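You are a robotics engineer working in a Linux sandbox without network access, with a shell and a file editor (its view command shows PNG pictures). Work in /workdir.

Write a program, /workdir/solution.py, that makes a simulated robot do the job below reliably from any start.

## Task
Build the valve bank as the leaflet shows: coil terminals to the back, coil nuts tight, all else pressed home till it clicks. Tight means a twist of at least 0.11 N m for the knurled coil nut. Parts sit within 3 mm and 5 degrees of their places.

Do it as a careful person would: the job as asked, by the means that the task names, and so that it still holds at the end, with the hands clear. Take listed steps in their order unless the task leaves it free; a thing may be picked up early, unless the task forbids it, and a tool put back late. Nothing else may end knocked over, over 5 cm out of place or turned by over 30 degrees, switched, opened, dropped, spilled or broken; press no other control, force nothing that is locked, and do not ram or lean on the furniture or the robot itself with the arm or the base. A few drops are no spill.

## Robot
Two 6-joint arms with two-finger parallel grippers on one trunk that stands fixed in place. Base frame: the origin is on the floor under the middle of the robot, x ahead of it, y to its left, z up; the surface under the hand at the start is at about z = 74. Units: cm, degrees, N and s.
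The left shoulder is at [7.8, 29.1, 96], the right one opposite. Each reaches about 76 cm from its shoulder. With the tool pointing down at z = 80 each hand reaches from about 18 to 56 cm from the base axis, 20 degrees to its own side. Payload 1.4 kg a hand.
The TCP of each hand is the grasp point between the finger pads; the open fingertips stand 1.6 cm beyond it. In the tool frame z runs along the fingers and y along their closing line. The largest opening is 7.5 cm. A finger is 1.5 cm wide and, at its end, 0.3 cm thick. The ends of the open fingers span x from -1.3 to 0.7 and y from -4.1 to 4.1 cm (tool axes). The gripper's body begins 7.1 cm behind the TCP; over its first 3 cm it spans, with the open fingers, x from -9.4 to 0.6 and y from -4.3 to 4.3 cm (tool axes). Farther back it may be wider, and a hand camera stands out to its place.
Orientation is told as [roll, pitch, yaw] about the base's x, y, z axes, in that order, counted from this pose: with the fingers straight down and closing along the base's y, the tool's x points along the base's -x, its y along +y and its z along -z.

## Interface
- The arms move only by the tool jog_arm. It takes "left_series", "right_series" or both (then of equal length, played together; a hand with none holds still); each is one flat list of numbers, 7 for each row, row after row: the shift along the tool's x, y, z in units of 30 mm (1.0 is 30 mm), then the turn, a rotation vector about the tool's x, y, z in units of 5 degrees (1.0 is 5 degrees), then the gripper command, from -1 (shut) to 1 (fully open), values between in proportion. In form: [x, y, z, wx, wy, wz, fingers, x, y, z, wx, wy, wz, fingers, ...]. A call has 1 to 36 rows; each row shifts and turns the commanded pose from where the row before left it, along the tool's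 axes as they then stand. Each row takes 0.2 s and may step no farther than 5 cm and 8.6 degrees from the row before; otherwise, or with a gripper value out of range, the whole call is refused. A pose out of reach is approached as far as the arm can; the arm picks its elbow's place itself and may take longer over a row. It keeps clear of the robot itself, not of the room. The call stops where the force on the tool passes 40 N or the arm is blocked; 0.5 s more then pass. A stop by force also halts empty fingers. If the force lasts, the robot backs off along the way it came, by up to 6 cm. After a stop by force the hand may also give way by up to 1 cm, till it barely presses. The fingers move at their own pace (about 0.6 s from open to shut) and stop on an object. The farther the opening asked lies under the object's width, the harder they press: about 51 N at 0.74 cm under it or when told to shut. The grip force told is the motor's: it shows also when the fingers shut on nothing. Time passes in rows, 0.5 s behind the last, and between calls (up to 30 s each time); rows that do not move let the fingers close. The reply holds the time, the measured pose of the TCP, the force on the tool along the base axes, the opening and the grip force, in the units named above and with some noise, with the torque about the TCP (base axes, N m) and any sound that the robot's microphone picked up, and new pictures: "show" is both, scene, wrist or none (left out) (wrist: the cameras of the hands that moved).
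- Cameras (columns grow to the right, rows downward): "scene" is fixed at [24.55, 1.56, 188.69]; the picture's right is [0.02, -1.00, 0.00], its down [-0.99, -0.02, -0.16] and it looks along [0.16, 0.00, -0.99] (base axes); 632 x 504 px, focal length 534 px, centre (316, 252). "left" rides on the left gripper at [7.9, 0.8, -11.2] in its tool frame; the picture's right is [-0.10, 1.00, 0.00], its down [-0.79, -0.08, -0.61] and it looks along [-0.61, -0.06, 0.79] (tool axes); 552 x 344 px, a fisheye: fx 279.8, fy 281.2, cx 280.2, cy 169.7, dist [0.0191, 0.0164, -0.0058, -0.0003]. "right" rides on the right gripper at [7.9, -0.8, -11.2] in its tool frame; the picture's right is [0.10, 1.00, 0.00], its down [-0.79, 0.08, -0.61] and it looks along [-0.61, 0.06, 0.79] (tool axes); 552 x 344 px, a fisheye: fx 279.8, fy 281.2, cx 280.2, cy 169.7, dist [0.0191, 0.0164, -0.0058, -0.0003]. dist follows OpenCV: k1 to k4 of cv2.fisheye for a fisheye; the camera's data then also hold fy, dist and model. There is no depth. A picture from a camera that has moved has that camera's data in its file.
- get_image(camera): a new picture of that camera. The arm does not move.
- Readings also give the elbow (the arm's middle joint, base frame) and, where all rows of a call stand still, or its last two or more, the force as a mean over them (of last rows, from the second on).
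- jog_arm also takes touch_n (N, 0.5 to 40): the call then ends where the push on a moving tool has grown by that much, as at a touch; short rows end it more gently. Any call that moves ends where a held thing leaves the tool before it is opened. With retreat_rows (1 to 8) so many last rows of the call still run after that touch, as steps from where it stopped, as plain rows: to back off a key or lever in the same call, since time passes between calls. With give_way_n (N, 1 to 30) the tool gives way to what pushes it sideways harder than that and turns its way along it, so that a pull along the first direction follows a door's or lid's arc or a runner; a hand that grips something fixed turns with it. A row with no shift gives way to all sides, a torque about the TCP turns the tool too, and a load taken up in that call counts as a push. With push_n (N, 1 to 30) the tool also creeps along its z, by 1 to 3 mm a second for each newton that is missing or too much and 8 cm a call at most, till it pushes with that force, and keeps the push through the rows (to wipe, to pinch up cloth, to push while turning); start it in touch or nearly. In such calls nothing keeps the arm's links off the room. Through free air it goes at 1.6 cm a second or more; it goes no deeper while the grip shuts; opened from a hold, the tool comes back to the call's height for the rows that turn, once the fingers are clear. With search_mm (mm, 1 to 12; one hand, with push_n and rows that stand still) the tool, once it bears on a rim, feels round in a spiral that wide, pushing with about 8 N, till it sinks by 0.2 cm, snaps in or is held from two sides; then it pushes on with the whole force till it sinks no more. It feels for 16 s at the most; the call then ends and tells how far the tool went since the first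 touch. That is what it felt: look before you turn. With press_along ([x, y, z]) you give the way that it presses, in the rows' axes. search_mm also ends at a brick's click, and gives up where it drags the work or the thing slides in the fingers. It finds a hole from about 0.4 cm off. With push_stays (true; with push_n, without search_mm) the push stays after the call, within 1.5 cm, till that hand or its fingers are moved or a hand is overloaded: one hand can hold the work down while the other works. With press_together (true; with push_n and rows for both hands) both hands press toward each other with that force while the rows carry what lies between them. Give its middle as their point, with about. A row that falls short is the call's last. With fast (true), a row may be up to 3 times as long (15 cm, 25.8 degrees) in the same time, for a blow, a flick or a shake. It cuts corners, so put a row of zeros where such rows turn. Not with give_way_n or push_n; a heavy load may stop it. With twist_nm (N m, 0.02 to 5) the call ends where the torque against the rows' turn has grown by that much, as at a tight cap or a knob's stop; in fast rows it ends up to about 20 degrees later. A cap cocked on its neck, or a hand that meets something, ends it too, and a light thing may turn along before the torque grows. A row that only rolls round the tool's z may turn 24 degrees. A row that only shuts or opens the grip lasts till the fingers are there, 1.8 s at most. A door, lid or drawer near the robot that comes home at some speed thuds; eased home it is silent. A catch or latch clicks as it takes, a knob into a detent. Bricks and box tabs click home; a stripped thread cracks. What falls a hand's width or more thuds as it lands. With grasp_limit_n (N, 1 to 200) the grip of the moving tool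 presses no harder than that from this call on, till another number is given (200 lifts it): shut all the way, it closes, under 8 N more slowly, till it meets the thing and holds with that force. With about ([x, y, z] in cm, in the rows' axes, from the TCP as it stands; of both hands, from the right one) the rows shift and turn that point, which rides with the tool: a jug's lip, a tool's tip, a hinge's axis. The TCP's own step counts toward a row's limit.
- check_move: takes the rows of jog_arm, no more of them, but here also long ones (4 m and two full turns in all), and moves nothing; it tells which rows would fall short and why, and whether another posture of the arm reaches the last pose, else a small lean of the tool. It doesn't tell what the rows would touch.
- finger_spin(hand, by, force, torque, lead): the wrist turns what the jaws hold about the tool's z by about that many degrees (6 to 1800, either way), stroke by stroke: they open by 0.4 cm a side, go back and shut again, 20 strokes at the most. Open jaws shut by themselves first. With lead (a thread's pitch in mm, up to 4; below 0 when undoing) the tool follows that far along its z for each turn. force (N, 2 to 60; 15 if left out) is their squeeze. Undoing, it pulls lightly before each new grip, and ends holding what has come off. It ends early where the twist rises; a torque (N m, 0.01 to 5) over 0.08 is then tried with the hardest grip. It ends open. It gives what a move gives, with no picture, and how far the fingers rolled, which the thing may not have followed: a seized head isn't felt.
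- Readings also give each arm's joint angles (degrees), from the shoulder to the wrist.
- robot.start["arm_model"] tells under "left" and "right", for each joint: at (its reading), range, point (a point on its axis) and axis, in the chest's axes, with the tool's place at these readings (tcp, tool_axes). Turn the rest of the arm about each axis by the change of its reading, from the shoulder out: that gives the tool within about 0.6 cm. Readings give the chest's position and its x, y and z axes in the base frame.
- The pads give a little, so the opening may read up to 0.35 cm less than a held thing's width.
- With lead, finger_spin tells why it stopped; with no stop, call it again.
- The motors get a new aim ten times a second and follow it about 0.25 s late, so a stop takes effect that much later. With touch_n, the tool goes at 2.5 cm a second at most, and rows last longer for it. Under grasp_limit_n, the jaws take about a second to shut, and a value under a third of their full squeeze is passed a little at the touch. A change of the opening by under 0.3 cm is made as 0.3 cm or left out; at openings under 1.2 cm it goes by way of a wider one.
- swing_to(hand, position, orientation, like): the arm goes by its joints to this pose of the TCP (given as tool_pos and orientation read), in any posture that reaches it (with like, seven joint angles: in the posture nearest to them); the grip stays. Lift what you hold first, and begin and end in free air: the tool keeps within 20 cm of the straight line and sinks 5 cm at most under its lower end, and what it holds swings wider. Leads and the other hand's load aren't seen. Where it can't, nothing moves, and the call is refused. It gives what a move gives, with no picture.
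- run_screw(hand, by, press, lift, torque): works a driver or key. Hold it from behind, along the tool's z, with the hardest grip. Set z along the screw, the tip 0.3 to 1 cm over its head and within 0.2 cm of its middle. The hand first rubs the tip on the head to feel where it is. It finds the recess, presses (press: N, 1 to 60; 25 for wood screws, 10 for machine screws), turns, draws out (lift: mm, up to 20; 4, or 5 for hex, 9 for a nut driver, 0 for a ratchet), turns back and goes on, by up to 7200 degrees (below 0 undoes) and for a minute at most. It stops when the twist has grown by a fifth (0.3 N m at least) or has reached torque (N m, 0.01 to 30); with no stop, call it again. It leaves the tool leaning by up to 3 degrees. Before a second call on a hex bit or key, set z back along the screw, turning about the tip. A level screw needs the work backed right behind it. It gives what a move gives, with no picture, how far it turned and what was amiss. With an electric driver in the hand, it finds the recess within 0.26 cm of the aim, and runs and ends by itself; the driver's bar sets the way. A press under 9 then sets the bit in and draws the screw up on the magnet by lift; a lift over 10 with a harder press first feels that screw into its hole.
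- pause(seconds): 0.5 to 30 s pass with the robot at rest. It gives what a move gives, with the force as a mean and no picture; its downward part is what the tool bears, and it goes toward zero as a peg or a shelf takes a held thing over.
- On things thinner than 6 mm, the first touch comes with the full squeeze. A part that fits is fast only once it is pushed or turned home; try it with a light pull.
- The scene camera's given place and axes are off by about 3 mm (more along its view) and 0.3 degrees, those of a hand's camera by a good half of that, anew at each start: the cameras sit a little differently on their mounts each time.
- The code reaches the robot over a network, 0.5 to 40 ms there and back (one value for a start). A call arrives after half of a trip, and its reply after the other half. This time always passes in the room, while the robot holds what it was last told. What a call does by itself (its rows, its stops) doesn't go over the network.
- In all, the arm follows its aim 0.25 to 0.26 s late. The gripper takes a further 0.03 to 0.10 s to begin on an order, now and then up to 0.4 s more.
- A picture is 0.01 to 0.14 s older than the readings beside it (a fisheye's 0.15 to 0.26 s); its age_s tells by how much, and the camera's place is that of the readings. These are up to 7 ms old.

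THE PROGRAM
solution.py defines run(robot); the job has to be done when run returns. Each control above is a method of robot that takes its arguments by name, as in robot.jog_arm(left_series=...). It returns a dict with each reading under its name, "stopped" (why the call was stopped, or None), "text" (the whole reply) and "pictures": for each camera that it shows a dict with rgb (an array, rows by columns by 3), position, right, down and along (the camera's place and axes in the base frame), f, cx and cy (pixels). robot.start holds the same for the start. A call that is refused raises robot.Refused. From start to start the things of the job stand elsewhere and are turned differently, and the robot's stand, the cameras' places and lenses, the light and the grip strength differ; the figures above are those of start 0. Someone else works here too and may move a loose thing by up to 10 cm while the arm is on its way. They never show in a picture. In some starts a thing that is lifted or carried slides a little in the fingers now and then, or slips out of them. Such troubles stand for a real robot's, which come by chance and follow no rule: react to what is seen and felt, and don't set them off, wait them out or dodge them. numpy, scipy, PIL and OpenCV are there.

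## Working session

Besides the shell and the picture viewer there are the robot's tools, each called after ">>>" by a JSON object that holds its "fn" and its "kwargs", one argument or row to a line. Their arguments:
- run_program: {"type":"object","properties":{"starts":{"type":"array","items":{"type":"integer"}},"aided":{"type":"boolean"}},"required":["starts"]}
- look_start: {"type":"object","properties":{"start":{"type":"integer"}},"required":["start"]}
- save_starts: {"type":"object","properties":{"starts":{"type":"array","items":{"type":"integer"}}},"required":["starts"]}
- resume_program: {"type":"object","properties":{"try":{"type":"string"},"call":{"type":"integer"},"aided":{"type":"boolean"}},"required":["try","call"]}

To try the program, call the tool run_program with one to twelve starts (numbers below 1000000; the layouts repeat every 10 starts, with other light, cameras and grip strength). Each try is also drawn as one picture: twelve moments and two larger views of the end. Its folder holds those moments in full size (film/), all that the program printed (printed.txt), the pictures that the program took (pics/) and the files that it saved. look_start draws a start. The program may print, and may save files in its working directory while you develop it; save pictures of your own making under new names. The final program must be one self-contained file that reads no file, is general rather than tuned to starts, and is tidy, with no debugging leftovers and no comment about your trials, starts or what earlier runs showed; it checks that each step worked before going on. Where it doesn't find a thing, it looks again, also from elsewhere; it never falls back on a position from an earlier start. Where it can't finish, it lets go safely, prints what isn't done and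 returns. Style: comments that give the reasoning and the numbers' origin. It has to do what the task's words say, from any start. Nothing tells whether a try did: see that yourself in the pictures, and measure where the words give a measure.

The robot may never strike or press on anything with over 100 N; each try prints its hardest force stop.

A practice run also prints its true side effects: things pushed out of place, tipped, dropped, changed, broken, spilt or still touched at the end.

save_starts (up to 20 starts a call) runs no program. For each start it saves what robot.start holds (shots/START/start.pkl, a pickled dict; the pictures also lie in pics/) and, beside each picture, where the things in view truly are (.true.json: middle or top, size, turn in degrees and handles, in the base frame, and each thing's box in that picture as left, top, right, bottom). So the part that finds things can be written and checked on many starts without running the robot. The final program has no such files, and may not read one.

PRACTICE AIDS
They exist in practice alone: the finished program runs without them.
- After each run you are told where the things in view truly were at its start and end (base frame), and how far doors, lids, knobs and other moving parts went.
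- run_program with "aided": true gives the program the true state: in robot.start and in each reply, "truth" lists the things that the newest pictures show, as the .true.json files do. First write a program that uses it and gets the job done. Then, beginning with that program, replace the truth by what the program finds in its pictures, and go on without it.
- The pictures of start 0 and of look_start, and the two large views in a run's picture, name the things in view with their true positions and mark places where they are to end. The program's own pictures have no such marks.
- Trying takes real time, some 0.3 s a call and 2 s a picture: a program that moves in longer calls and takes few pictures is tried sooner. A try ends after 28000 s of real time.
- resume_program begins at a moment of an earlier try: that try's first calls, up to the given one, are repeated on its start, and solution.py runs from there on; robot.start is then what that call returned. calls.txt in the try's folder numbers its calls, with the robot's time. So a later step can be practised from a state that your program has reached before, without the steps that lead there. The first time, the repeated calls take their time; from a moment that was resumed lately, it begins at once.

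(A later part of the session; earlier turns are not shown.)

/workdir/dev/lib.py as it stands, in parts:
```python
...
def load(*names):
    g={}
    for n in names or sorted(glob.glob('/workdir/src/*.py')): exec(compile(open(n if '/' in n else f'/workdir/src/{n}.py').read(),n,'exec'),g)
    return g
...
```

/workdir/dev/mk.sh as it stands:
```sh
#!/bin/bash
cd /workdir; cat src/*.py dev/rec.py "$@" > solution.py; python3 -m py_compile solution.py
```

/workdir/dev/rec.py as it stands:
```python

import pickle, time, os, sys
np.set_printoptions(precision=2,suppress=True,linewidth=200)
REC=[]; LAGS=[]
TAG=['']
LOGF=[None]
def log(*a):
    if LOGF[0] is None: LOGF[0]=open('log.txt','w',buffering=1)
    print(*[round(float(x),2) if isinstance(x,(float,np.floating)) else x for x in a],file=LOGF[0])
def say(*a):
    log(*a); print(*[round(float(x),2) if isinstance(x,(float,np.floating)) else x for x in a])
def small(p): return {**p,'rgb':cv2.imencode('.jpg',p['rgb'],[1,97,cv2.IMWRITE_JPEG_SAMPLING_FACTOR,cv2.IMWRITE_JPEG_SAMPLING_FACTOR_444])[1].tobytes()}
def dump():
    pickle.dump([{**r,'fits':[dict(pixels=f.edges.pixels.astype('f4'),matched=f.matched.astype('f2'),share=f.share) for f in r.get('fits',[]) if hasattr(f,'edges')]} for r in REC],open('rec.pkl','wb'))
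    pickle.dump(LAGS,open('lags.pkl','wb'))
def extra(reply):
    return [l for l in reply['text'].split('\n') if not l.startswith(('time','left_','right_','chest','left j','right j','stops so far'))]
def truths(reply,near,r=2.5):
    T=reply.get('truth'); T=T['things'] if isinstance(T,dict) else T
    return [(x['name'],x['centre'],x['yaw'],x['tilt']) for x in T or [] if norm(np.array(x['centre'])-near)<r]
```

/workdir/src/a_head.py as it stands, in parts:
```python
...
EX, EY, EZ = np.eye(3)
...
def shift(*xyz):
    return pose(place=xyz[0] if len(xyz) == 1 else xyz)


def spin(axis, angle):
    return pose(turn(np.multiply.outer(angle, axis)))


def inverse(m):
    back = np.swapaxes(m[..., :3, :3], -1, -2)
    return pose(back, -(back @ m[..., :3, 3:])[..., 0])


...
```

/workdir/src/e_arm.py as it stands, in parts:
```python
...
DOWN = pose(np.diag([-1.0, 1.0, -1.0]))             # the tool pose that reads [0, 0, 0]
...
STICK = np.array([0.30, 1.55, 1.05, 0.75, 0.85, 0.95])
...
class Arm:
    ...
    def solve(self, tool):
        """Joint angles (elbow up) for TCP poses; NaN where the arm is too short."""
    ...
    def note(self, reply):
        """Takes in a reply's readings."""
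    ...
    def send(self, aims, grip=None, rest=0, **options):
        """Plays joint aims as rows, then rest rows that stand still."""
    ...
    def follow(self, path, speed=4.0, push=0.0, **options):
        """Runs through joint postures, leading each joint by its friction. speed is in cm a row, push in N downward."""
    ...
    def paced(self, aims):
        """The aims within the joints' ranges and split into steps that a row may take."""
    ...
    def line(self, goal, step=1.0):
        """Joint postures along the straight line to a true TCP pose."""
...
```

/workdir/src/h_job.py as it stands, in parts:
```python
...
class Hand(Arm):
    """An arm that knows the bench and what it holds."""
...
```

```bash
cd /workdir; grep -v "obs\|sink" runs/010_start10/log.txt | cut -c1-150 | sed -n '14,125p'; python3 - <<'E'
import pickle,numpy as np
np.set_printoptions(precision=2,suppress=True,linewidth=200)
L=pickle.load(open('/workdir/runs/010_start10/lags.pkl','rb'))
for side in('left','right'):
  for rest in (0,1,2):
    d=np.array([l[4]-l[3] for l in L if l[0]==side and min(l[5],2)==rest]); 
    if len(d): print(side,rest,len(d),'mean',d.mean(0),'sd',d.std(0))
E
```

```text
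    grasp blue valve width 2.18 2.2 51.3 [-0.29 -0.07  0.24  0.18  0.91  0.  ]
    look 5 pick blue valve 54.3
      held 0 0.0 0.76 659 [ 0.02 -0.02 -0.02 -0.46 -0.13  0.19]
    look 6 insert blue valve 60.1
      held 0 0.0 0.78 661 [-0.   -0.01 -0.02 -0.2   0.66 -0.09]
      settle [ 0.16 -0.32  0.1  -0.17 -0.65  0.27] 30.3 [-0.36  1.22  0.54 -1.35  0.98  0.59]
      settle [ 0.01 -0.1   0.16  0.59 -0.45  0.36] 3.1 [-0.42  1.17  0.49 -1.14 -0.71 -1.12]
      settle [-0.02 -0.02  0.29  0.71 -0.23  0.35] 5.4 [-0.38  1.17  0.16 -0.64 -0.93 -1.33]
      settle [ 0.15  0.06  0.31  1.04 -0.59 -0.56] 7.9 [-0.39  1.24 -2.25  1.77 -0.67 -0.86]
      settle [ 0.1   0.14 -0.12  0.94 -0.73 -0.42] 10.3 [-0.35  1.19 -1.8   1.1   0.93  0.84]
      settle [-0.34  0.09 -0.28  0.59  0.2   0.37] 20.9 [-0.35  1.16 -1.4  -0.71  0.79  0.54]
      settle [ 0.05 -0.12 -0.08  0.08 -0.79  0.07] 6.1 [-0.36  1.28 -1.23  0.63  0.77 -1.05]
    look 7 insert blue valve 67.7
      held 0 0.0 0.76 656 [ 0.01 -0.01 -0.   -0.15 -0.07 -0.08]
      settle [ 0.04 -0.08 -0.24  0.22 -0.83  0.  ] 22.2 [-0.35  1.28 -1.2   0.54  0.74 -1.04]
      settle [ 0.09 -0.07 -0.08  0.2  -1.06 -0.75] 16.7 [-0.35  1.28 -1.05 -1.06  0.71 -0.84]
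      settle [-0.06  0.04 -0.1   0.31 -0.75 -0.7 ] 2.6 [-0.33  1.22 -0.89 -1.15  0.68 -0.84]
      settle [-0.12  0.05 -0.1   0.44 -0.67 -1.02] 8.8 [-0.36  1.22 -0.89 -1.04  0.7   0.68]
      settle [-0.18  0.11 -0.1   0.46 -0.5  -0.03] 22.2 [-0.32  1.22 -0.9   0.86 -0.82  0.69]
      settle [ 0.07  0.02 -0.06  0.22 -1.01  0.04] 8.0 [-0.29  1.19 -0.93  0.76 -0.8   0.78]
      settle [-0.14  0.09 -0.09  0.37 -0.54  0.55] 15.4 [-0.3   1.21 -0.92 -0.64 -0.8   0.83]
   before entry 1.29 0.8
   after j2 0.66 [-0.08  0.11 -0.66  0.25 -1.22  1.15]
   push 3 [ 0.21 -0.08  0.56 -0.32  0.85 -1.19] [5.0, -1.7, 10.4] 2.18 
   push 6 [ 0.21 -0.18  0.55 -0.34  0.65 -1.24] [4.8, -2.7, 12.2] 2.18 
   push 9 [ 0.1  -0.37  0.56 -0.42  0.67 -1.47] [3.5, -1.2, 12.9] 2.18 
   push 12 [ 0.12 -0.46  0.58 -0.52  0.57 -1.57] [5.3, -1.6, 17.1] 2.18 
   push 15 [ 0.04 -0.38  0.49 -0.51  0.73 -1.5 ] [4.7, -1.7, 18.8] 2.18 
   push 18 [ 0.07 -0.29  0.46 -0.55  0.74 -1.37] [4.7, -1.4, 20.7] 2.18 
   !! ['heard: snap']
   push 21 [-0.11 -0.44 -0.06 -0.61  0.8  -1.54] [1.0, 1.0, 22.8] 2.18 heard: snap
    look 8 insert blue valve 81.6
    look 9 after 87.8
   seated [ 0.07 -0.    0.    0.   -0.   -1.02]
   truth [('blue bank valve', [48.5, 7.6, 80.6], -91.0, 0)]
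===== coil
    look 10 pick coil 93.2
      find coil 3.84 [-0.26 -0.26 -0.  ] 0
   seen True
      settle [ 0.39 -0.05  0.16 -0.26 -0.92  0.5 ] 8.1 [ 0.14  1.25  0.87 -1.53  0.72 -0.95]
      settle [-0.01 -0.14  0.18 -0.2  -0.03 -0.1 ] 2.3 [ 0.01  1.25  0.82 -1.2   0.75 -0.8 ]
      settle [-0.08  0.04 -0.12  0.1  -0.26 -0.07] 1.0 [ 0.06  1.29 -1.    0.66 -0.74 -0.72]
    look 11 pick coil 97.3
      settle [ 0.25 -0.04 -0.13  0.12 -0.47 -0.1 ] 7.1 [ 0.01  1.56  0.72 -1.58 -0.43 -0.49]
      settle [ 0.12  0.01  0.06  0.17 -0.23 -0.06] 1.6 [ 0.04  1.41  0.72 -1.48 -0.43 -0.48]
    grasp coil width 2.14 2.14 51.0 [-0.04 -0.03  0.11  0.2   0.   -0.09]
    look 12 pick coil 102.5
      held 0 0.0 0.58 237 [-0.07 -0.01  0.1  -0.12  0.62  0.02]
    look 13 insert coil 108.7
      held 0 0.0 0.63 237 [ 0.01  0.   -0.   -0.    0.07  0.05]
      settle [ 0.12 -0.3  -0.16 -0.01 -0.38 -0.38] 33.1 [-0.49  1.63  0.12 -1.4   0.78  0.64]
      settle [-0.19 -0.    0.1   0.57  0.3  -0.13] 11.9 [-0.43  1.66 -0.39 -0.52 -0.87  0.53]
      settle [ 0.12 -0.1   0.13  0.4  -0.41 -0.09] 5.6 [-0.43  1.64 -0.41  0.71 -0.93  0.52]
      settle [ 0.2  -0.11  0.18  0.41 -0.61  0.07] 11.2 [-0.43  1.61 -0.45 -0.84 -0.82 -0.82]
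      settle [-0.11  0.14  0.16  1.05 -0.01  0.1 ] 12.4 [-0.45  1.59 -0.39 -0.48 -0.56 -0.81]
      settle [-0.12  0.14  0.17  1.    0.04  0.09] 13.8 [-0.43  1.58 -0.38  1.05  0.73 -0.79]
      settle [-0.05  0.15  0.25  0.96 -0.11  0.17] 12.6 [-0.4   1.53 -0.47  1.41  0.97 -0.82]
    look 14 insert coil 116.8
      held 0 0.0 0.6 232 [ 0.01 -0.   -0.01  0.   -0.07  0.03]
      settle [-0.    0.06  0.14  0.84 -0.16 -0.1 ] 6.9 [-0.4   1.51 -0.48  1.41  0.97 -0.82]
      settle [ 0.25 -0.11  0.43  0.49 -0.71 -0.15] 29.3 [-0.41  1.51 -1.1   1.52  1.07 -0.8 ]
      settle [ 0.28 -0.14  0.47  0.38 -0.73 -0.48] 38.9 [-0.41  1.55 -2.28  1.89  0.95  0.78]
      settle [ 0.13 -0.18  0.11  0.17 -0.35 -0.3 ] 33.5 [-0.4   1.59 -2.41  1.6   0.68  0.73]
      settle [-0.07  0.03  0.07  0.57  0.14  0.09] 7.8 [-0.35  1.6  -2.38 -0.19 -0.8   0.52]
      settle [-0.01  0.   -0.14  0.65 -0.08  0.07] 1.4 [-0.39  1.6  -1.94  1.09 -0.65  0.51]
   before entry 3.74 3.2
   after j2 2.98 [ 0.05  0.03 -2.98  0.22 -0.78  0.12]
   push 3 [-0.11  0.07  1.76  0.06  1.46 -0.22] [-0.9, 0.2, 1.1] 2.14 
   push 6 [-0.06  0.09  0.18  0.3   2.13 -0.13] [2.3, -2.4, 6.3] 2.14 
   push 9 [-0.06 -0.03  0.25  0.19  2.03 -0.17] [2.6, -2.8, 14.1] 2.14 
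   push 12 [-0.06 -0.03  0.23  0.13  2.07 -0.32] [-5.9, 2.0, 14.0] 2.14 
   push 15 [-0.04 -0.09  0.29  0.18  1.95 -0.26] [2.0, -1.8, 19.7] 2.14 
   push 18 [-0.17 -0.06  0.16  0.21  2.23 -0.28] [2.2, -1.4, 21.8] 2.14 
   push 21 [-0.16 -0.11  0.16  0.17  2.19 -0.37] [0.6, -0.5, 25.0] 2.14 
   push 24 [-0.18 -0.13  0.06  0.12  2.11 -0.37] [-2.7, 0.2, 27.2] 2.14 
    look 15 insert coil 130.5
    look 16 after 136.8
   seated [ 0.02 -0.    0.    0.01  0.01 -0.16]
   truth [('plug-on coil', [51.6, 7.6, 81.7], -91.0, 0)]
===== nut
    look 17 after 153.5
    look 18 after 158.6
    look 19 after 165.9
    look 20 pick nut 170.8
      find nut 2.22 [-0.31  0.   -0.  ] 0
   seen True
      settle [ 0.03  0.37 -0.06  0.31 -0.34 -0.07] 6.2 [ 0.37  1.48  0.77 -1.31 -0.87  1.37]
      settle [-0.05 -0.13 -0.08 -1.18 -0.18  0.49] 1.3 [ 0.3   1.46  0.72 -0.77  1.    0.71]
    look 21 pick nut 174.0
      settle [ 0.16  0.31 -0.04  0.07 -0.45  0.23] 12.1 [ 0.37  1.62  0.52 -1.23 -0.85 -1.14]
      settle [ 0.21  0.15  0.28 -0.35 -0.1  -0.33] 10.5 [ 0.37  1.57 -0.35 -0.23  0.96 -0.91]
      settle [ 0.18  0.    0.26 -0.71 -0.02 -0.61] 6.4 [ 0.35  1.55 -0.34 -0.8   0.89 -0.87]
      touch True -0.12
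    grasp nut width 1.96 2.05 50.9 [ 0.15  0.01  0.17 -0.52 -0.01 -0.93]
    look 22 pick nut 182.9
      held 0 0.0 0.56 107 [ 0.18  0.03  0.   -0.12  0.56  0.01]
    look 23 insert nut 188.3
      held 0 0.0 0.69 104 [-0.   -0.    0.01 -0.17  0.07 -0.  ]
      settle [ 0.09  0.02 -0.31  0.46  0.46 -0.7 ] 7.6 [-0.38  1.8   0.32 -1.14  1.03  1.16]
      settle [-0.02 -0.01  0.09  0.27  0.15  0.31] 0.6 [-0.34  1.64  0.2  -0.76 -0.68  0.85]
    look 24 insert nut 191.2
      held 0 0.0 0.73 87 [-0.    0.   -0.   -0.07  0.02  0.  ]
      settle [-0.   -0.07 -0.09  0.16  0.09  0.52] 3.5 [-0.33  1.63  0.18 -0.69 -0.66  0.76]
      settle [ 0.25  0.11  0.36  0.71 -0.24  0.05] 39.3 [-0.37  1.61 -0.54  0.92 -0.66 -0.93]
      settle [ 0.2   0.22  0.24  0.9  -0.11 -0.21] 53.6 [-0.32  1.67 -1.59  0.62 -0.87 -0.63]
      settle [-0.09  0.08 -0.06  0.55  0.45  0.05] 12.4 [-0.31  1.65 -1.11 -1.07 -0.72  0.8 ]
      settle [-0.5  -0.19 -0.29 -0.07  1.31  0.16] 185.2 [-0.3   1.61 -0.91 -0.26  0.9   0.97]
      settle [-0.31 -0.22 -0.22 -0.19  0.82  0.06] 94.5 [-0.3   1.57 -0.9   1.62  0.99  0.89]
      settle [ 0.19  0.14 -0.01  0.55 -0.42  0.29] 45.1 [-0.3   1.62 -1.01  1.05  0.94  0.88]
   before entry 1.01 0.6
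   after j2 0.61 [ 0.3   0.18 -0.61  0.79 -1.2   0.18]
   push 3 [-0.24 -0.16  0.65 -0.54  1.3  -0.41] [-5.9, -3.5, 5.0] 1.96 
left 0 30 mean [ 0.09 -0.15  0.38  0.62  0.01  0.2 ] sd [0.22 1.4  1.21 4.48 0.86 0.69]
left 1 45 mean [ 0.12 -1.17  0.38 -2.26 -0.22 -0.13] sd [0.28 1.02 0.8  5.09 0.69 0.87]
left 2 23 mean [ 0.09 -0.16  0.7   0.32 -0.22  0.23] sd [0.25 1.39 1.23 4.63 0.68 0.6 ]
right 0 53 mean [-0.01 -1.58  0.64 -6.07 -0.69  0.1 ] sd [0.49 1.31 1.15 5.54 2.38 1.41]
right 1 58 mean [-0.1  -1.52  0.86 -3.82 -1.18 -0.65] sd [0.58 0.92 1.26 5.55 1.42 1.51]
right 2 98 mean [ 0.38 -1.63  0.36 -5.31  1.58  0.95] sd [0.59 1.04 1.15 5.15 2.03 1.59]
```

```bash
cd /workdir; grep -c heard runs/010_start10/log.txt; python3 - <<'E'
import pickle,numpy as np
np.set_printoptions(precision=2,suppress=True,linewidth=200,sign=' ',floatmode='fixed')
L=pickle.load(open('/workdir/runs/010_start10/lags.pkl','rb'))
for a,b in zip(L,L[1:]):
    if a[0]==b[0] and (60<b[1]<76 or 108<b[1]<124 or 188<b[1]<199):
        print(b[1],'daim',(b[2]+b[3]-a[2]-a[3]),'dq',b[2]-a[2],'lag',b[3])
E
```

```text
2
60.1 daim [ 0.00  0.00  0.00  0.00  0.00  0.00] dq [-0.01  0.12  0.11 -0.60  0.12 -0.28] lag [-0.25  1.49 -0.44 -0.28  0.81 -0.84]
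61.3 daim [-0.16  1.12  1.36 -3.46  0.56  2.73] dq [-0.04  1.39  0.39 -2.40  0.39  1.29] lag [-0.36  1.22  0.54 -1.35  0.98  0.59]
62.2 daim [ 0.00 -0.00  0.00 -0.42 -2.59 -2.30] dq [ 0.05  0.06  0.05 -0.63 -0.90 -0.59] lag [-0.42  1.17  0.49 -1.14 -0.71 -1.12]
63.1 daim [ 0.00  0.00  0.00 -0.00 -0.26 -0.37] dq [-0.04 -0.01  0.32 -0.50 -0.03 -0.16] lag [-0.38  1.17  0.16 -0.64 -0.93 -1.33]
64.0 daim [-0.00 -0.00 -2.37  2.84  0.00 -0.34] dq [ 0.01 -0.07  0.04  0.44 -0.26 -0.81] lag [-0.39  1.24 -2.25  1.77 -0.67 -0.86]
65.0 daim [ 0.00  0.00 -0.67  0.55  1.89  2.42] dq [-0.04  0.05 -1.12  1.21  0.29  0.71] lag [-0.35  1.19 -1.80  1.10  0.93  0.84]
65.9 daim [ 0.00  0.00 -0.00 -2.43  0.45  0.49] dq [ 0.00  0.03 -0.40 -0.61  0.58  0.79] lag [-0.35  1.16 -1.40 -0.71  0.79  0.54]
66.8 daim [ 0.00  0.46  0.00  2.54  0.00 -2.49] dq [ 0.01  0.34 -0.17  1.20  0.03 -0.90] lag [-0.36  1.28 -1.23  0.63  0.77 -1.05]
67.7 daim [ 0.00  0.00  0.00  0.00  0.00  0.00] dq [-0.01  0.00 -0.03  0.09  0.03 -0.01] lag [-0.35  1.28 -1.20  0.54  0.74 -1.04]
68.9 daim [ 0.00  0.28 -0.00 -1.66 -0.00 -0.49] dq [ 0.01  0.29 -0.16 -0.07  0.03 -0.69] lag [-0.35  1.28 -1.05 -1.06  0.71 -0.84]
69.8 daim [ 0.00 -0.00  0.00 -0.32 -0.00  0.00] dq [-0.03  0.06 -0.16 -0.23  0.03  0.00] lag [-0.33  1.22 -0.89 -1.15  0.68 -0.84]
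70.7 daim [-0.00  0.00  0.00 -0.00  0.00  1.79] dq [ 0.03 -0.00  0.00 -0.10 -0.02  0.26] lag [-0.36  1.22 -0.89 -1.04  0.70  0.68]
71.6 daim [ 0.00  0.00  0.00  1.92 -1.89  0.93] dq [-0.04  0.00  0.01  0.02 -0.37  0.92] lag [-0.32  1.22 -0.90  0.86 -0.82  0.69]
72.5 daim [ 0.00  0.00  0.00  0.40  0.00  0.15] dq [-0.02  0.03  0.03  0.50 -0.03  0.06] lag [-0.29  1.19 -0.93  0.76 -0.80  0.78]
73.5 daim [ 0.00 -0.00 -0.00 -2.11  0.00  0.58] dq [ 0.00 -0.03 -0.01 -0.71  0.00  0.53] lag [-0.30  1.21 -0.92 -0.64 -0.80  0.83]
74.4 daim [ 0.00  1.29 -0.00  0.00  0.00  0.00] dq [ 0.01  0.83  0.01 -0.16 -0.26  0.42] lag [-0.31  1.67 -0.93 -0.48 -0.54  0.41]
75.3 daim [ 0.31  0.92  2.11  0.67  0.54 -0.42] dq [ 0.16 -0.01  0.49 -0.52  0.16 -0.02] lag [-0.16  2.60  0.69  0.70 -0.16  0.02]
108.7 daim [ 0.00  0.00  0.00  0.00  0.00  0.00] dq [ 0.00 -0.00  0.08 -0.62  0.01  0.03] lag [-0.46 -1.07  0.09 -0.60  0.74 -0.70]
110.1 daim [-0.07  4.00  2.34 -3.57  0.04  2.51] dq [-0.04  1.31  2.32 -2.78 -0.00  1.18] lag [-0.49  1.63  0.12 -1.40  0.78  0.64]
111.2 daim [ 0.00  0.07 -0.00 -0.49 -2.18  0.00] dq [-0.06  0.04  0.51 -1.37 -0.52  0.10] lag [-0.43  1.66 -0.39 -0.52 -0.87  0.53]
112.2 daim [ 0.00  0.00 -0.00  2.07 -0.24  0.00] dq [ 0.00  0.02  0.02  0.83 -0.18  0.01] lag [-0.43  1.64 -0.41  0.71 -0.93  0.52]
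113.2 daim [ 0.00  0.00 -0.00 -1.66 -0.00 -1.63] dq [ 0.00  0.03  0.04 -0.11 -0.11 -0.30] lag [-0.43  1.61 -0.45 -0.84 -0.82 -0.82]
114.1 daim [ 0.00  0.00 -0.00 -0.39  0.00  0.00] dq [ 0.01  0.02 -0.06 -0.75 -0.26 -0.01] lag [-0.45  1.59 -0.39 -0.48 -0.56 -0.81]
115.0 daim [-0.00 -0.00  0.00  1.70  1.58 -0.00] dq [-0.02  0.01 -0.00  0.17  0.29 -0.02] lag [-0.43  1.58 -0.38  1.05  0.73 -0.79]
115.9 daim [ 0.00 -0.00  0.00  0.39  0.24  0.00] dq [-0.02  0.05  0.09  0.04  0.00  0.03] lag [-0.40  1.53 -0.47  1.41  0.97 -0.82]
116.8 daim [ 0.00  0.00  0.00  0.00  0.00  0.00] dq [-0.00  0.01  0.01 -0.00 -0.00 -0.00] lag [-0.40  1.51 -0.48  1.41  0.97 -0.82]
117.9 daim [-0.00  0.00 -0.00  0.11  0.20  0.00] dq [ 0.01 -0.00  0.62  0.01  0.09 -0.02] lag [-0.41  1.51 -1.10  1.52  1.07 -0.80]
118.8 daim [ 0.00 -0.00 -1.11  0.37  0.00  1.77] dq [-0.00 -0.03  0.07 -0.00  0.12  0.19] lag [-0.41  1.55 -2.28  1.89  0.95  0.78]
119.7 daim [ 0.00 -0.00 -0.91  0.23  0.00  0.15] dq [-0.01 -0.04 -0.78  0.52  0.28  0.20] lag [-0.40  1.59 -2.41  1.60  0.68  0.73]
120.6 daim [ 0.00  0.00 -0.00 -2.53 -1.90  0.00] dq [-0.04 -0.01 -0.03 -0.74 -0.42  0.21] lag [-0.35  1.60 -2.38 -0.19 -0.80  0.52]
121.5 daim [ 0.00  0.00 -0.00  2.04  0.00  0.00] dq [ 0.04  0.00 -0.45  0.75 -0.15  0.01] lag [-0.39  1.60 -1.94  1.09 -0.65  0.51]
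122.4 daim [ 0.00  1.37  0.00 -0.00 -0.00  0.00] dq [-0.06  0.97 -0.06 -0.05  0.07 -0.02] lag [-0.33  2.00 -1.88  1.14 -0.73  0.53]
123.3 daim [ 0.33  0.99  2.75 -0.98  0.78 -0.52] dq [ 0.18  1.10  0.82 -1.06  0.03  0.01] lag [-0.18  1.89  0.05  1.22  0.02 -0.00]
188.3 daim [ 0.00  0.00  0.00  0.00  0.00  0.00] dq [ 0.00  0.03  0.26 -0.43  0.00 -0.07] lag [ 0.15  2.23 -0.55 -0.38  0.91 -0.69]
189.3 daim [-0.84  0.59  2.05 -3.39  0.15  2.25] dq [-0.32  1.03  1.18 -2.63  0.03  0.41] lag [-0.38  1.80  0.32 -1.14  1.03  1.16]
190.3 daim [ 0.00  0.26 -0.00 -0.21 -2.22  0.59] dq [-0.04  0.42  0.12 -0.59 -0.50  0.90] lag [-0.34  1.64  0.20 -0.76 -0.68  0.85]
191.2 daim [ 0.00  0.00  0.00  0.00  0.00  0.00] dq [-0.01  0.01  0.03 -0.07 -0.02  0.09] lag [-0.33  1.63  0.18 -0.69 -0.66  0.76]
192.2 daim [ 0.00  0.00 -0.00  1.72  0.00 -2.78] dq [ 0.04  0.02  0.72  0.10  0.00 -1.09] lag [-0.37  1.61 -0.54  0.92 -0.66 -0.93]
193.1 daim [ 0.00 -0.00 -1.29 -0.00 -0.29  0.00] dq [-0.05 -0.06 -0.25  0.31 -0.08 -0.31] lag [-0.32  1.67 -1.59  0.62 -0.87 -0.63]
194.1 daim [ 0.00 -0.00  0.00 -2.10  0.00  2.12] dq [-0.01  0.02 -0.48 -0.41 -0.15  0.70] lag [-0.31  1.65 -1.11 -1.07 -0.72  0.80]
194.9 daim [ 0.00  0.00 -0.00  0.00  1.93  0.29] dq [-0.01  0.03 -0.20 -0.81  0.31  0.12] lag [-0.30  1.61 -0.91 -0.26  0.90  0.97]
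195.9 daim [ 0.00  0.00 -0.00  2.31  0.50  0.00] dq [ 0.00  0.04 -0.00  0.44  0.42  0.08] lag [-0.30  1.57 -0.90  1.62  0.99  0.89]
196.8 daim [ 0.00  0.00 -0.00  0.72  0.00  0.29] dq [-0.00 -0.05  0.11  1.28  0.04  0.30] lag [-0.30  1.62 -1.01  1.05  0.94  0.88]
197.7 daim [ 0.00  0.94  0.00 -0.00 -0.00  0.00] dq [-0.05  0.60 -0.38  0.53  0.28 -0.01] lag [-0.25  1.96 -0.63  0.53  0.66  0.90]
198.6 daim [ 0.25  1.15  1.66  2.06 -1.80 -0.88] dq [ 0.04  0.13 -0.06  0.14 -0.22 -0.05] lag [-0.04  2.98  1.09  2.44 -0.91  0.07]
```

```bash
cd /workdir; cat > dev/e11.py <<'E'
def run(robot):
    rng=np.random.default_rng(int(robot.start['pictures']['scene']['rgb'].sum()))
    D=[]
    try:
        h=Hand(robot,'left' if rng.random()<0.5 else 'right'); o=h.outward
        lean=rng.choice([10,25,35]); r={10:47,25:52,35:57}[lean]
        T=shift(h.base[0]+r*0.92,h.base[1]-o*r*0.39,90)@spin(EZ,0)@DOWN@spin(EY,-lean)
        q0=h.solve(T); say(h.side,lean,q0)
        h.follow([q0]); W=lambda:np.r_[h.reply[h.side+'_ft_force'],h.reply[h.side+'_ft_torque']]
        lags=[]
        for s in (1,-1,1,-1,1,-1):
            h.send(h.paced([q0+s*np.array([1.5,3,3,3,3,3])]),rest=1); a=h.aim-h.q; h.send([],rest=5); lags.append(h.aim-h.q); log('edge',s,a,h.aim-h.q,W())
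        c=np.mean(lags,axis=0); say('centre',c,'half',np.mean(lags[::2],axis=0)-c)
        for k in range(190):
            j=rng.choice([0,1,2,2,3,3,3,4]); s=np.sign(q0[j]-h.q[j]) if abs(q0[j]-h.q[j])>1 else rng.choice([-1,1]); n=1
            A=rng.uniform(1.0,3.5)*STICK[j]; q=h.q.copy(); e=np.eye(6)[j]
            h.send([q+c+s*A*e]*n+[q+c],rest=0)
            D.append((j,s,A,n,q,h.q-q,W(),h.aim-h.q))
        h.send([h.q+c+[0,1,0,0,0,0]],rest=3); say('before swing',W(),h.aim-h.q)
        P=h.aim_pose@inverse(DOWN)
        h.note(robot.swing_to(hand=h.side,position=list(h.aim_pose[:3,3]),orientation=list(Rotation.from_matrix(P[:3,:3]).as_euler('xyz',degrees=True)),like=h.reply[h.side+'_joint angles'])); say('swing',W(),h.aim-h.q,extra(h.reply),h.reply['time'])
        h.send([],rest=3); say('after',W(),h.aim-h.q,h.reply['time'])
    finally: pickle.dump(D,open('d.pkl','wb'))
E
dev/mk.sh dev/e11.py
```

```text
(no output)
```

>>> {"fn": "run_program", "kwargs": {
  "starts": [1,2,3],
  "aided": true
}}

```text
start 1: the program ran to its end; ended at 198 s after 206 calls; force stops 0; side effects: none; picture: runs/011_start1/film.png
truly, at the start (base frame, cm): plug-on coil middle [51.1, 37.2, 75.3], turned -59.0 degrees; plug-on coil middle [49.6, 23.0, 75.3], turned -101.0 degrees; plug-on coil middle [51.2, 27.8, 75.3], turned -88.0 degrees; plug-on coil middle [57.3, 27.7, 75.3], turned -87.0 degrees; blue bank valve middle [38.6, 20.8, 77.0], turned -72.0 degrees; green bank valve middle [43.5, 48.5, 75.1], turned -34.0 degrees; yellow bank valve middle [66.5, 14.7, 75.1], turned -155.0 degrees; orange bank valve middle [57.2, 50.7, 75.1], turned 97.0 degrees; knurled coil nut middle [37.1, -31.8, 74.6], turned -110.0 degrees; knurled coil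 nut middle [42.1, -5.5, 74.6], turned 158.0 degrees; knurled coil nut middle [29.0, -10.7, 74.6], turned 91.0 degrees; knurled coil nut middle [67.6, -9.3, 74.6], turned 73.0 degrees; blanking plate middle [67.2, -2.7, 74.9], turned -137.0 degrees; port stopper middle [37.6, -46.0, 74.6], turned -17.0 degrees; port stopper middle [50.9, -27.1, 74.6], turned 141.0 degrees; push-in gauge middle [42.8, -16.8, 76.1], turned -178.0 degrees
truly, at the end (base frame, cm): plug-on coil middle [51.1, 37.2, 75.3], turned -59.0 degrees; plug-on coil middle [49.6, 23.0, 75.3], turned -101.0 degrees; plug-on coil middle [51.2, 27.8, 75.3], turned -88.0 degrees; plug-on coil middle [57.3, 27.7, 75.3], turned -87.0 degrees; blue bank valve middle [38.6, 20.8, 77.0], turned -72.0 degrees; green bank valve middle [43.5, 48.5, 75.1], turned -34.0 degrees; yellow bank valve middle [66.5, 14.7, 75.1], turned -155.0 degrees; orange bank valve middle [57.2, 50.7, 75.1], turned 97.0 degrees; knurled coil nut middle [37.1, -31.8, 74.6], turned -110.0 degrees; knurled coil nut middle [42.1, -5.5, 74.6], turned 158.0 degrees; knurled coil nut middle [29.0, -10.7, 74.6], turned 91.0 degrees; knurled coil nut middle [67.6, -9.3, 74.6], turned 73.0 degrees; blanking plate middle [67.2, -2.7, 74.9], turned -137.0 degrees; port stopper middle [37.6, -46.0, 74.6], turned -17.0 degrees; port stopper middle [50.9, -27.1, 74.6], turned 141.0 degrees; push-in gauge middle [42.8, -16.8, 76.1], turned -178.0 degrees
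right 10 [22.3  48.98 52.19 69.56 -3.78 21.99]
centre [ 0.01 -0.36  0.18 -0.1  -0.01 -0.01] half [0.19 1.24 0.9  0.32 0.7  0.9 ]
before swing [ 2.2   1.4   0.6  -0.01  0.02  0.02] [-0.03  0.6  -0.25 -0.08  0.04  0.03]
swing [-1.6  -0.6   0.1  -0.01  0.04  0.04] [-0.06  0.55 -0.24 -0.13  0.06  0.01] [] 196.8
after [-0.6  -0.3  -0.1   0.    0.   -0.01] [-0.06  0.55 -0.24 -0.13  0.06  0.01] 197.9

start 2: the program ran to its end; ended at 204 s after 206 calls; force stops 0; side effects: none; picture: runs/011_start2/film.png
truly, at the start (base frame, cm): plug-on coil middle [61.8, 33.8, 75.3], turned -115.0 degrees; plug-on coil middle [49.8, 21.0, 75.3], turned -103.0 degrees; plug-on coil middle [55.8, 22.7, 75.3], turned -123.0 degrees; plug-on coil middle [62.6, 12.0, 75.3], turned -96.0 degrees; blue bank valve middle [42.7, 27.9, 77.0], turned -103.0 degrees; green bank valve middle [43.3, 36.5, 75.1], turned -28.0 degrees; yellow bank valve middle [32.4, 14.9, 75.1], turned -135.0 degrees; orange bank valve middle [68.2, 25.3, 75.1], turned -15.0 degrees; knurled coil nut middle [30.7, -38.7, 74.6], turned -94.0 degrees; knurled coil nut middle [57.0, -12.5, 74.6], turned 35.0 degrees; knurled coil nut middle [48.6, -52.8, 74.6], turned -153.0 degrees; knurled coil nut middle [36.7, -27.1, 74.6], turned -111.0 degrees; blanking plate middle [52.5, 46.4, 74.9], turned 150.0 degrees; port stopper middle [62.4, -41.4, 74.6], turned 57.0 degrees; port stopper middle [58.9, -26.3, 74.6], turned -145.0 degrees; push-in gauge middle [56.5, -27.5, 75.5], turned 102.0 degrees
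truly, at the end (base frame, cm): plug-on coil middle [61.8, 33.8, 75.3], turned -115.0 degrees; plug-on coil middle [49.8, 21.0, 75.3], turned -103.0 degrees; plug-on coil middle [55.8, 22.7, 75.3], turned -123.0 degrees; plug-on coil middle [62.6, 12.0, 75.3], turned -96.0 degrees; blue bank valve middle [42.7, 27.9, 77.0], turned -103.0 degrees; green bank valve middle [43.3, 36.5, 75.1], turned -28.0 degrees; yellow bank valve middle [32.4, 14.9, 75.1], turned -135.0 degrees; orange bank valve middle [68.2, 25.3, 75.1], turned -15.0 degrees; knurled coil nut middle [30.7, -38.7, 74.6], turned -94.0 degrees; knurled coil nut middle [57.0, -12.5, 74.6], turned 35.0 degrees; knurled coil nut middle [48.6, -52.8, 74.6], turned -153.0 degrees; knurled coil nut middle [36.7, -27.1, 74.6], turned -111.0 degrees; blanking plate middle [52.5, 46.4, 74.9], turned 150.0 degrees; port stopper middle [62.4, -41.4, 74.6], turned 57.0 degrees; port stopper middle [58.9, -26.3, 74.6], turned -145.0 degrees; push-in gauge middle [56.5, -27.5, 75.5], turned 102.0 degrees
right 25 [ 24.35  46.26  58.68  52.05 -10.04  22.3 ]
centre [ 0.06 -0.49  0.54 -0.14 -0.07  0.06] half [0.26 1.14 0.5  0.89 0.64 0.64]
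before swing [-3.7  -2.    0.2   0.03  0.    0.02] [-0.    0.42  0.73 -0.26 -0.04  0.08]
swing [-2.1  -1.2   0.7   0.02 -0.05 -0.01] [ 0.01  0.45  0.63 -0.18 -0.04  0.08] [] 202.6
after [-2.7   0.5   0.7   0.03 -0.05  0.  ] [ 0.01  0.45  0.63 -0.18 -0.04  0.08] 203.8

start 3: the program crashed; ended at 129 s after 130 calls; force stops 0; side effects: none; picture: runs/011_start3/film.png
truly, at the start (base frame, cm): plug-on coil middle [43.8, 31.4, 75.3], turned -115.0 degrees; plug-on coil middle [48.0, 38.1, 75.3], turned -102.0 degrees; plug-on coil middle [62.0, 27.4, 75.3], turned -85.0 degrees; plug-on coil middle [58.2, 9.8, 75.3], turned -110.0 degrees; blue bank valve middle [46.3, 25.1, 77.0], turned -60.0 degrees; green bank valve middle [61.3, 51.4, 75.1], turned -179.0 degrees; yellow bank valve middle [33.3, -9.5, 75.1], turned 46.0 degrees; orange bank valve middle [30.5, 33.4, 75.1], turned -114.0 degrees; knurled coil nut middle [63.2, -10.5, 74.6], turned 164.0 degrees; knurled coil nut middle [36.0, -22.0, 74.6], turned 32.0 degrees; knurled coil nut middle [69.1, -34.2, 74.6], turned -28.0 degrees; knurled coil nut middle [46.8, -36.1, 74.6], turned 163.0 degrees; blanking plate middle [55.0, 36.1, 74.9], turned 151.0 degrees; port stopper middle [65.2, -19.1, 74.6], turned -42.0 degrees; port stopper middle [35.8, -36.3, 74.6], turned 145.0 degrees; push-in gauge middle [50.4, -49.3, 76.1], turned 176.0 degrees
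truly, at the end (base frame, cm): plug-on coil middle [43.8, 31.4, 75.3], turned -115.0 degrees; plug-on coil middle [48.0, 38.1, 75.3], turned -102.0 degrees; plug-on coil middle [62.0, 27.4, 75.3], turned -85.0 degrees; plug-on coil middle [58.2, 9.8, 75.3], turned -110.0 degrees; blue bank valve middle [46.3, 25.1, 77.0], turned -60.0 degrees; green bank valve middle [61.3, 51.4, 75.1], turned -179.0 degrees; yellow bank valve middle [33.3, -9.5, 75.1], turned 46.0 degrees; orange bank valve middle [30.5, 33.4, 75.1], turned -114.0 degrees; knurled coil nut middle [63.2, -10.5, 74.6], turned 164.0 degrees; knurled coil nut middle [36.0, -22.0, 74.6], turned 32.0 degrees; knurled coil nut middle [69.1, -34.2, 74.6], turned -28.0 degrees; knurled coil nut middle [46.8, -36.1, 74.6], turned 163.0 degrees; blanking plate middle [55.0, 36.1, 74.9], turned 151.0 degrees; port stopper middle [65.2, -19.1, 74.6], turned -42.0 degrees; port stopper middle [35.8, -36.3, 74.6], turned 145.0 degrees; push-in gauge middle [50.4, -49.3, 76.1], turned 176.0 degrees
left 35 [-25.54  50.53  54.06  43.13  14.32 -21.38]
centre [ 0.12  0.14 -0.24 -0.13  0.1   0.1 ] half [0.07 1.13 0.94 0.69 0.86 0.65]
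Traceback (most recent call last):
  File "solution.py", line 1395, in run
    h.send([q+c+s*A*e]*n+[q+c],rest=0)
    ~~~~~~^^^^^^^^^^^^^^^^^^^^^^^^^^^^
  File "solution.py", line 695, in send
    self.note(self.robot.jog_arm(**{self.side + "_series": series}, **options))
              ~~~~~~~~~~~~~~~~~~^^^^^^^^^^^^^^^^^^^^^^^^^^^^^^^^^^^^^^^^^^^^^^
Refused: row 1 steps farther than a row can; nothing moved
```

```bash
cd /workdir; grep edge runs/011_start1/log.txt; python3 - <<'E'
import pickle,numpy as np,cv2
np.set_printoptions(precision=2,suppress=True,linewidth=200,sign=' ',floatmode='fixed')
STICK = np.array([0.30, 1.55, 1.05, 0.75, 0.85, 0.95])
im=np.full((3*260,5*260,3),255,np.uint8)
for r,n in enumerate((1,2,3)):
    D=pickle.load(open(f'/workdir/runs/011_start{n}/d.pkl','rb'))
    for j in range(5):
        cv2.rectangle(im,(j*260,r*260),(j*260+259,r*260+259),(0,0,0)); 
        for y in (0,0.5,1): cv2.line(im,(j*260,int(r*260+230-y*120)),(j*260+259,int(r*260+230-y*120)),(200,200,200))
        for x in (2,3): cv2.line(im,(int(j*260+(x-1)*100),r*260),(int(j*260+(x-1)*100),r*260+259),(200,200,200))
    oth=[]
    for j,s,A,nn,q,dq,W,lag in D:
        cv2.circle(im,(int(j*260+(A/STICK[j]-1)*100),int(r*260+230-s*dq[j]*120)),3,(0,0,255) if s>0 else (255,0,0),-1)
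        d=dq.copy(); d[j]=np.nan; oth.append(d)
    print('others sd',np.nanstd(oth,axis=0),np.nanmax(np.abs(oth),axis=0))
    W=np.array([d[6] for d in D]); print(W.mean(0),W.std(0))
cv2.imwrite('/workdir/v/m.png',im)
E
```

```text
edge 1 [0.16 1.3  0.81 0.38 0.69 0.78] [0.17 1.28 0.79 0.35 0.63 0.69] [-0.3  -0.4   0.7  -0.01 -0.03  0.05]
edge -1 [-0.22 -1.77 -1.06 -0.02 -0.77 -1.22] [-0.21 -1.78 -0.98 -0.05 -0.78 -1.12] [-0.4   1.   -1.2   0.03  0.02  0.01]
edge 1 [0.42 0.71 0.51 0.85 0.66 1.22] [0.41 0.73 0.43 0.85 0.63 1.11] [ 1.1   0.2   1.1  -0.05 -0.03  0.06]
edge -1 [-0.07 -2.75  1.28 -1.45 -0.8  -1.01] [-0.08 -2.72  1.3  -1.43 -0.76 -0.91] [ 0.6   0.9  -0.7   0.03  0.05 -0.05]
edge 1 [ 0.03  0.63  2.02 -0.45  0.84  0.97] [ 0.02  0.61  2.03 -0.53  0.82  0.86] [ 0.6  -0.7   0.8  -0.03 -0.03  0.06]
edge -1 [-0.27 -0.27 -2.57  0.27 -0.66 -0.84] [-0.25 -0.3  -2.49  0.24 -0.6  -0.69] [-1.7  -0.8  -1.8   0.06  0.09 -0.08]
others sd [ 0.06  0.02  0.23  0.12  0.03  0.04] [ 0.18  0.09  1.48  0.63  0.10  0.12]
[ 1.79  0.75  0.19 -0.01  0.02 -0.00] [ 1.97  0.90  0.69  0.02  0.03  0.02]
others sd [ 0.04  0.05  0.10  0.06  0.03  0.02] [ 0.11  0.14  0.28  0.20  0.15  0.08]
[ 0.63  0.31  0.01  0.01 -0.00 -0.00] [ 1.57  0.84  0.71  0.02  0.02  0.02]
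others sd [ 0.06  0.03  0.14  0.07  0.04  0.02] [ 0.21  0.09  0.86  0.39  0.11  0.10]
[ 0.38 -0.22  0.08 -0.01  0.02  0.00] [ 2.39  1.31  0.91  0.02  0.03  0.02]
```

View /workdir/v/m.png

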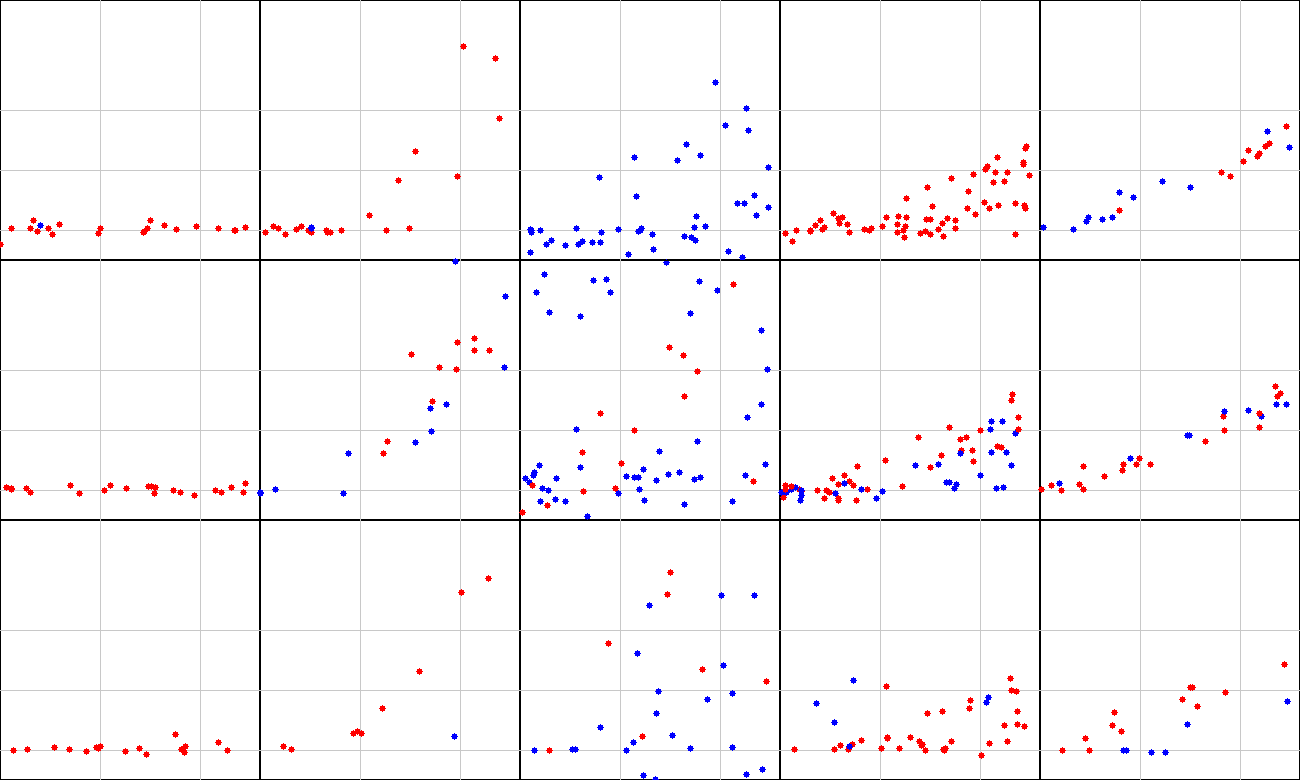

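```bash
cd /workdir; cat > dev/e12.py <<'E'
def run(robot):
    rng=np.random.default_rng(1)
    h=Hand(robot,'left'); o=h.outward
    lean=25; r=52
    T=shift(h.base[0]+r*0.92,h.base[1]-o*r*0.39,90)@spin(EZ,0)@DOWN@spin(EY,-lean)
    q0=h.solve(T); h.follow([q0]); W=lambda:np.r_[h.reply[h.side+'_ft_force'],h.reply[h.side+'_ft_torque']]
    c=np.array([0,-0.3,0,-0.1,0,0])
    def row(v,n=1,**k):
        h.note(robot.jog_arm(left_series=[float(x) for x in list(v)+[1]]*n+[0,0,0,0,0,0,1]*6,**k))
    for name,v,n in [('zero',[0]*6,1),('1e-3cm',[3e-4,0,0,0,0,0],1),('.02cm',[.007,0,0,0,0,0],1),('.06cm',[.02,0,0,0,0,0],1),('roll .05',[0,0,0,0,0,0.01],1),('roll .5',[0,0,0,0,0,0.1],1),('y .1',[0,0.033,0,0,0,0],1),('z .2',[0,0,0.066,0,0,0],1),('z .2 in 8',[0,0,0.066/8,0,0,0],8)]:
        h.send([h.q+c],rest=2); h.send([h.q+c],rest=2); Ws=[];Q=[]
        for k in range(10):
            row(np.array(v)*(-1)**k,n); Ws.append(W()); Q.append(h.q)
        Ws=np.array(Ws); say(name,'sd',np.sqrt((Ws[::2].var(0)+Ws[1::2].var(0))/2)[:3],'q sd',np.std(Q,0),'\n   Fx',Ws[:,0])
E
dev/mk.sh dev/e12.py; python3 - <<'E'
import pickle,numpy as np
np.set_printoptions(precision=2,suppress=True,linewidth=200,sign=' ',floatmode='fixed')
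for n in (1,2,3):
    D=pickle.load(open(f'/workdir/runs/011_start{n}/d.pkl','rb'))
    W=np.array([d[6] for d in D]); J=np.array([d[0] for d in D]); x=W[:,0]-W[:,0].mean()
    print(n,'autocorr',[round(np.corrcoef(x[k:],x[:-k])[0,1],2) for k in (1,2,3,5,10)],[(j,round(x[J==j].std(),2)) for j in range(5)])
    print(W[:40,0])
E
```

```text
1 autocorr [np.float64(0.23), np.float64(0.24), np.float64(0.18), np.float64(0.31), np.float64(0.29)] [(0, np.float64(2.25)), (1, np.float64(1.55)), (2, np.float64(1.23)), (3, np.float64(1.96)), (4, np.float64(1.31))]
[ 2.50  0.30 -3.50  4.50  1.80  4.10  1.40  1.70  1.00  4.40  5.10  2.00  3.40  5.70  3.20  4.20 -0.10  4.40  2.40  0.40  4.70  1.70  3.00  0.10  4.40  4.40  1.30  6.20  1.40  4.40  1.80  1.60  3.60
  1.20  3.40  3.20  4.30  4.10  1.30  3.20]
2 autocorr [np.float64(0.31), np.float64(0.12), np.float64(0.27), np.float64(-0.0), np.float64(0.16)] [(0, np.float64(1.48)), (1, np.float64(2.13)), (2, np.float64(1.7)), (3, np.float64(1.39)), (4, np.float64(1.12))]
[-0.50  0.60 -0.40 -2.50 -1.10  0.60  0.30  0.50  2.00  2.80 -1.20  2.40  0.70  0.10  3.10 -0.60 -0.70  2.00 -1.30  1.20  0.10  0.50  0.30  2.40  2.50  0.60 -0.40  0.80 -0.20  2.00  3.20  2.10  1.70
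  1.00  2.40  0.90 -0.70  2.30 -1.30  0.10]
3 autocorr [np.float64(-0.01), np.float64(0.11), np.float64(0.06), np.float64(-0.01), np.float64(-0.12)] [(0, np.float64(1.4)), (1, np.float64(1.4)), (2, np.float64(2.92)), (3, np.float64(2.19)), (4, np.float64(2.31))]
[ 2.50  1.50  4.30 -0.60 -0.80 -0.60  1.20 -4.60 -2.00 -3.30 -0.30 -1.60 -3.70  1.40  4.20  0.10  1.50  5.00  0.50  0.40  0.80 -0.60  2.90 -4.00 -1.50 -0.70  0.60 -2.80 -1.50 -0.20 -1.20 -1.90  1.20
 -2.20 -1.20  3.90 -0.60  2.20 -3.40  2.60]
```

>>> {"fn": "run_program", "kwargs": {
  "starts": [1],
  "aided": true
}}

```text
start 1: the program ran to its end; ended at 208 s after 109 calls; force stops 0; side effects: none; picture: runs/012_start1/film.png
truly, at the start (base frame, cm): plug-on coil middle [51.1, 37.2, 75.3], turned -59.0 degrees; plug-on coil middle [49.6, 23.0, 75.3], turned -101.0 degrees; plug-on coil middle [51.2, 27.8, 75.3], turned -88.0 degrees; plug-on coil middle [57.3, 27.7, 75.3], turned -87.0 degrees; blue bank valve middle [38.6, 20.8, 77.0], turned -72.0 degrees; green bank valve middle [43.5, 48.5, 75.1], turned -34.0 degrees; yellow bank valve middle [66.5, 14.7, 75.1], turned -155.0 degrees; orange bank valve middle [57.2, 50.7, 75.1], turned 97.0 degrees; knurled coil nut middle [37.1, -31.8, 74.6], turned -110.0 degrees; knurled coil nut middle [42.1, -5.5, 74.6], turned 158.0 degrees; knurled coil nut middle [29.0, -10.7, 74.6], turned 91.0 degrees; knurled coil nut middle [67.6, -9.3, 74.6], turned 73.0 degrees; blanking plate middle [67.2, -2.7, 74.9], turned -137.0 degrees; port stopper middle [37.6, -46.0, 74.6], turned -17.0 degrees; port stopper middle [50.9, -27.1, 74.6], turned 141.0 degrees; push-in gauge middle [42.8, -16.8, 76.1], turned -178.0 degrees
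truly, at the end (base frame, cm): plug-on coil middle [51.1, 37.2, 75.3], turned -59.0 degrees; plug-on coil middle [49.6, 23.0, 75.3], turned -101.0 degrees; plug-on coil middle [51.2, 27.8, 75.3], turned -88.0 degrees; plug-on coil middle [57.3, 27.7, 75.3], turned -87.0 degrees; blue bank valve middle [38.6, 20.8, 77.0], turned -72.0 degrees; green bank valve middle [43.5, 48.5, 75.1], turned -34.0 degrees; yellow bank valve middle [66.5, 14.7, 75.1], turned -155.0 degrees; orange bank valve middle [57.2, 50.7, 75.1], turned 97.0 degrees; knurled coil nut middle [37.1, -31.8, 74.6], turned -110.0 degrees; knurled coil nut middle [42.1, -5.5, 74.6], turned 158.0 degrees; knurled coil nut middle [29.0, -10.7, 74.6], turned 91.0 degrees; knurled coil nut middle [67.6, -9.3, 74.6], turned 73.0 degrees; blanking plate middle [67.2, -2.7, 74.9], turned -137.0 degrees; port stopper middle [37.6, -46.0, 74.6], turned -17.0 degrees; port stopper middle [50.9, -27.1, 74.6], turned 141.0 degrees; push-in gauge middle [42.8, -16.8, 76.1], turned -178.0 degrees
zero sd [0.38 0.4  0.3 ] q sd [0.   0.02 0.02 0.01 0.02 0.  ] 
   Fx [0.  0.6 0.3 0.3 1.  0.6 1.3 0.4 0.2 0.9]
1e-3cm sd [0.44 0.26 0.38] q sd [0.   0.02 0.02 0.01 0.   0.  ] 
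   Fx [ 1.2 -0.3  0.1  0.  -0.2  0.7 -0.2  0.1 -0.1  0.2]
.02cm sd [0.91 0.54 0.54] q sd [0.03 0.01 0.04 0.01 0.02 0.01] 
   Fx [-1.1 -0.7 -1.4 -0.2  0.4 -1.1 -1.1 -2.4  0.7  0.4]
.06cm sd [0.73 0.56 0.23] q sd [0.02 0.03 0.05 0.02 0.   0.01] 
   Fx [4.3 2.1 2.8 1.9 3.  2.5 3.3 3.  1.4 3. ]
roll .05 sd [0.74 0.48 0.51] q sd [0.02 0.03 0.01 0.01 0.03 0.01] 
   Fx [ 0.7  2.7  0.6  1.6  0.8  0.4  0.  -0.1  1.   0.7]
roll .5 sd [0.55 0.44 0.42] q sd [0.03 0.02 0.08 0.03 0.03 0.03] 
   Fx [1.3 0.2 1.3 0.8 0.9 1.6 2.  1.9 2.2 1. ]
y .1 sd [1.04 0.74 0.48] q sd [0.03 0.02 0.2  0.07 0.01 0.03] 
   Fx [2.1 1.1 2.6 2.9 4.9 4.1 2.4 3.4 4.1 2.7]
z .2 sd [1.07 0.78 0.73] q sd [0.03 0.02 0.06 0.03 0.01 0.01] 
   Fx [3.3 3.9 2.1 3.6 3.4 1.2 3.  2.4 0.3 3.4]
z .2 in 8 sd [1.2  0.56 0.46] q sd [0.02 0.02 0.01 0.   0.02 0.01] 
   Fx [-0.8  0.4 -0.2  3.4  2.5  1.8 -1.   1.7  1.1  0.6]
```

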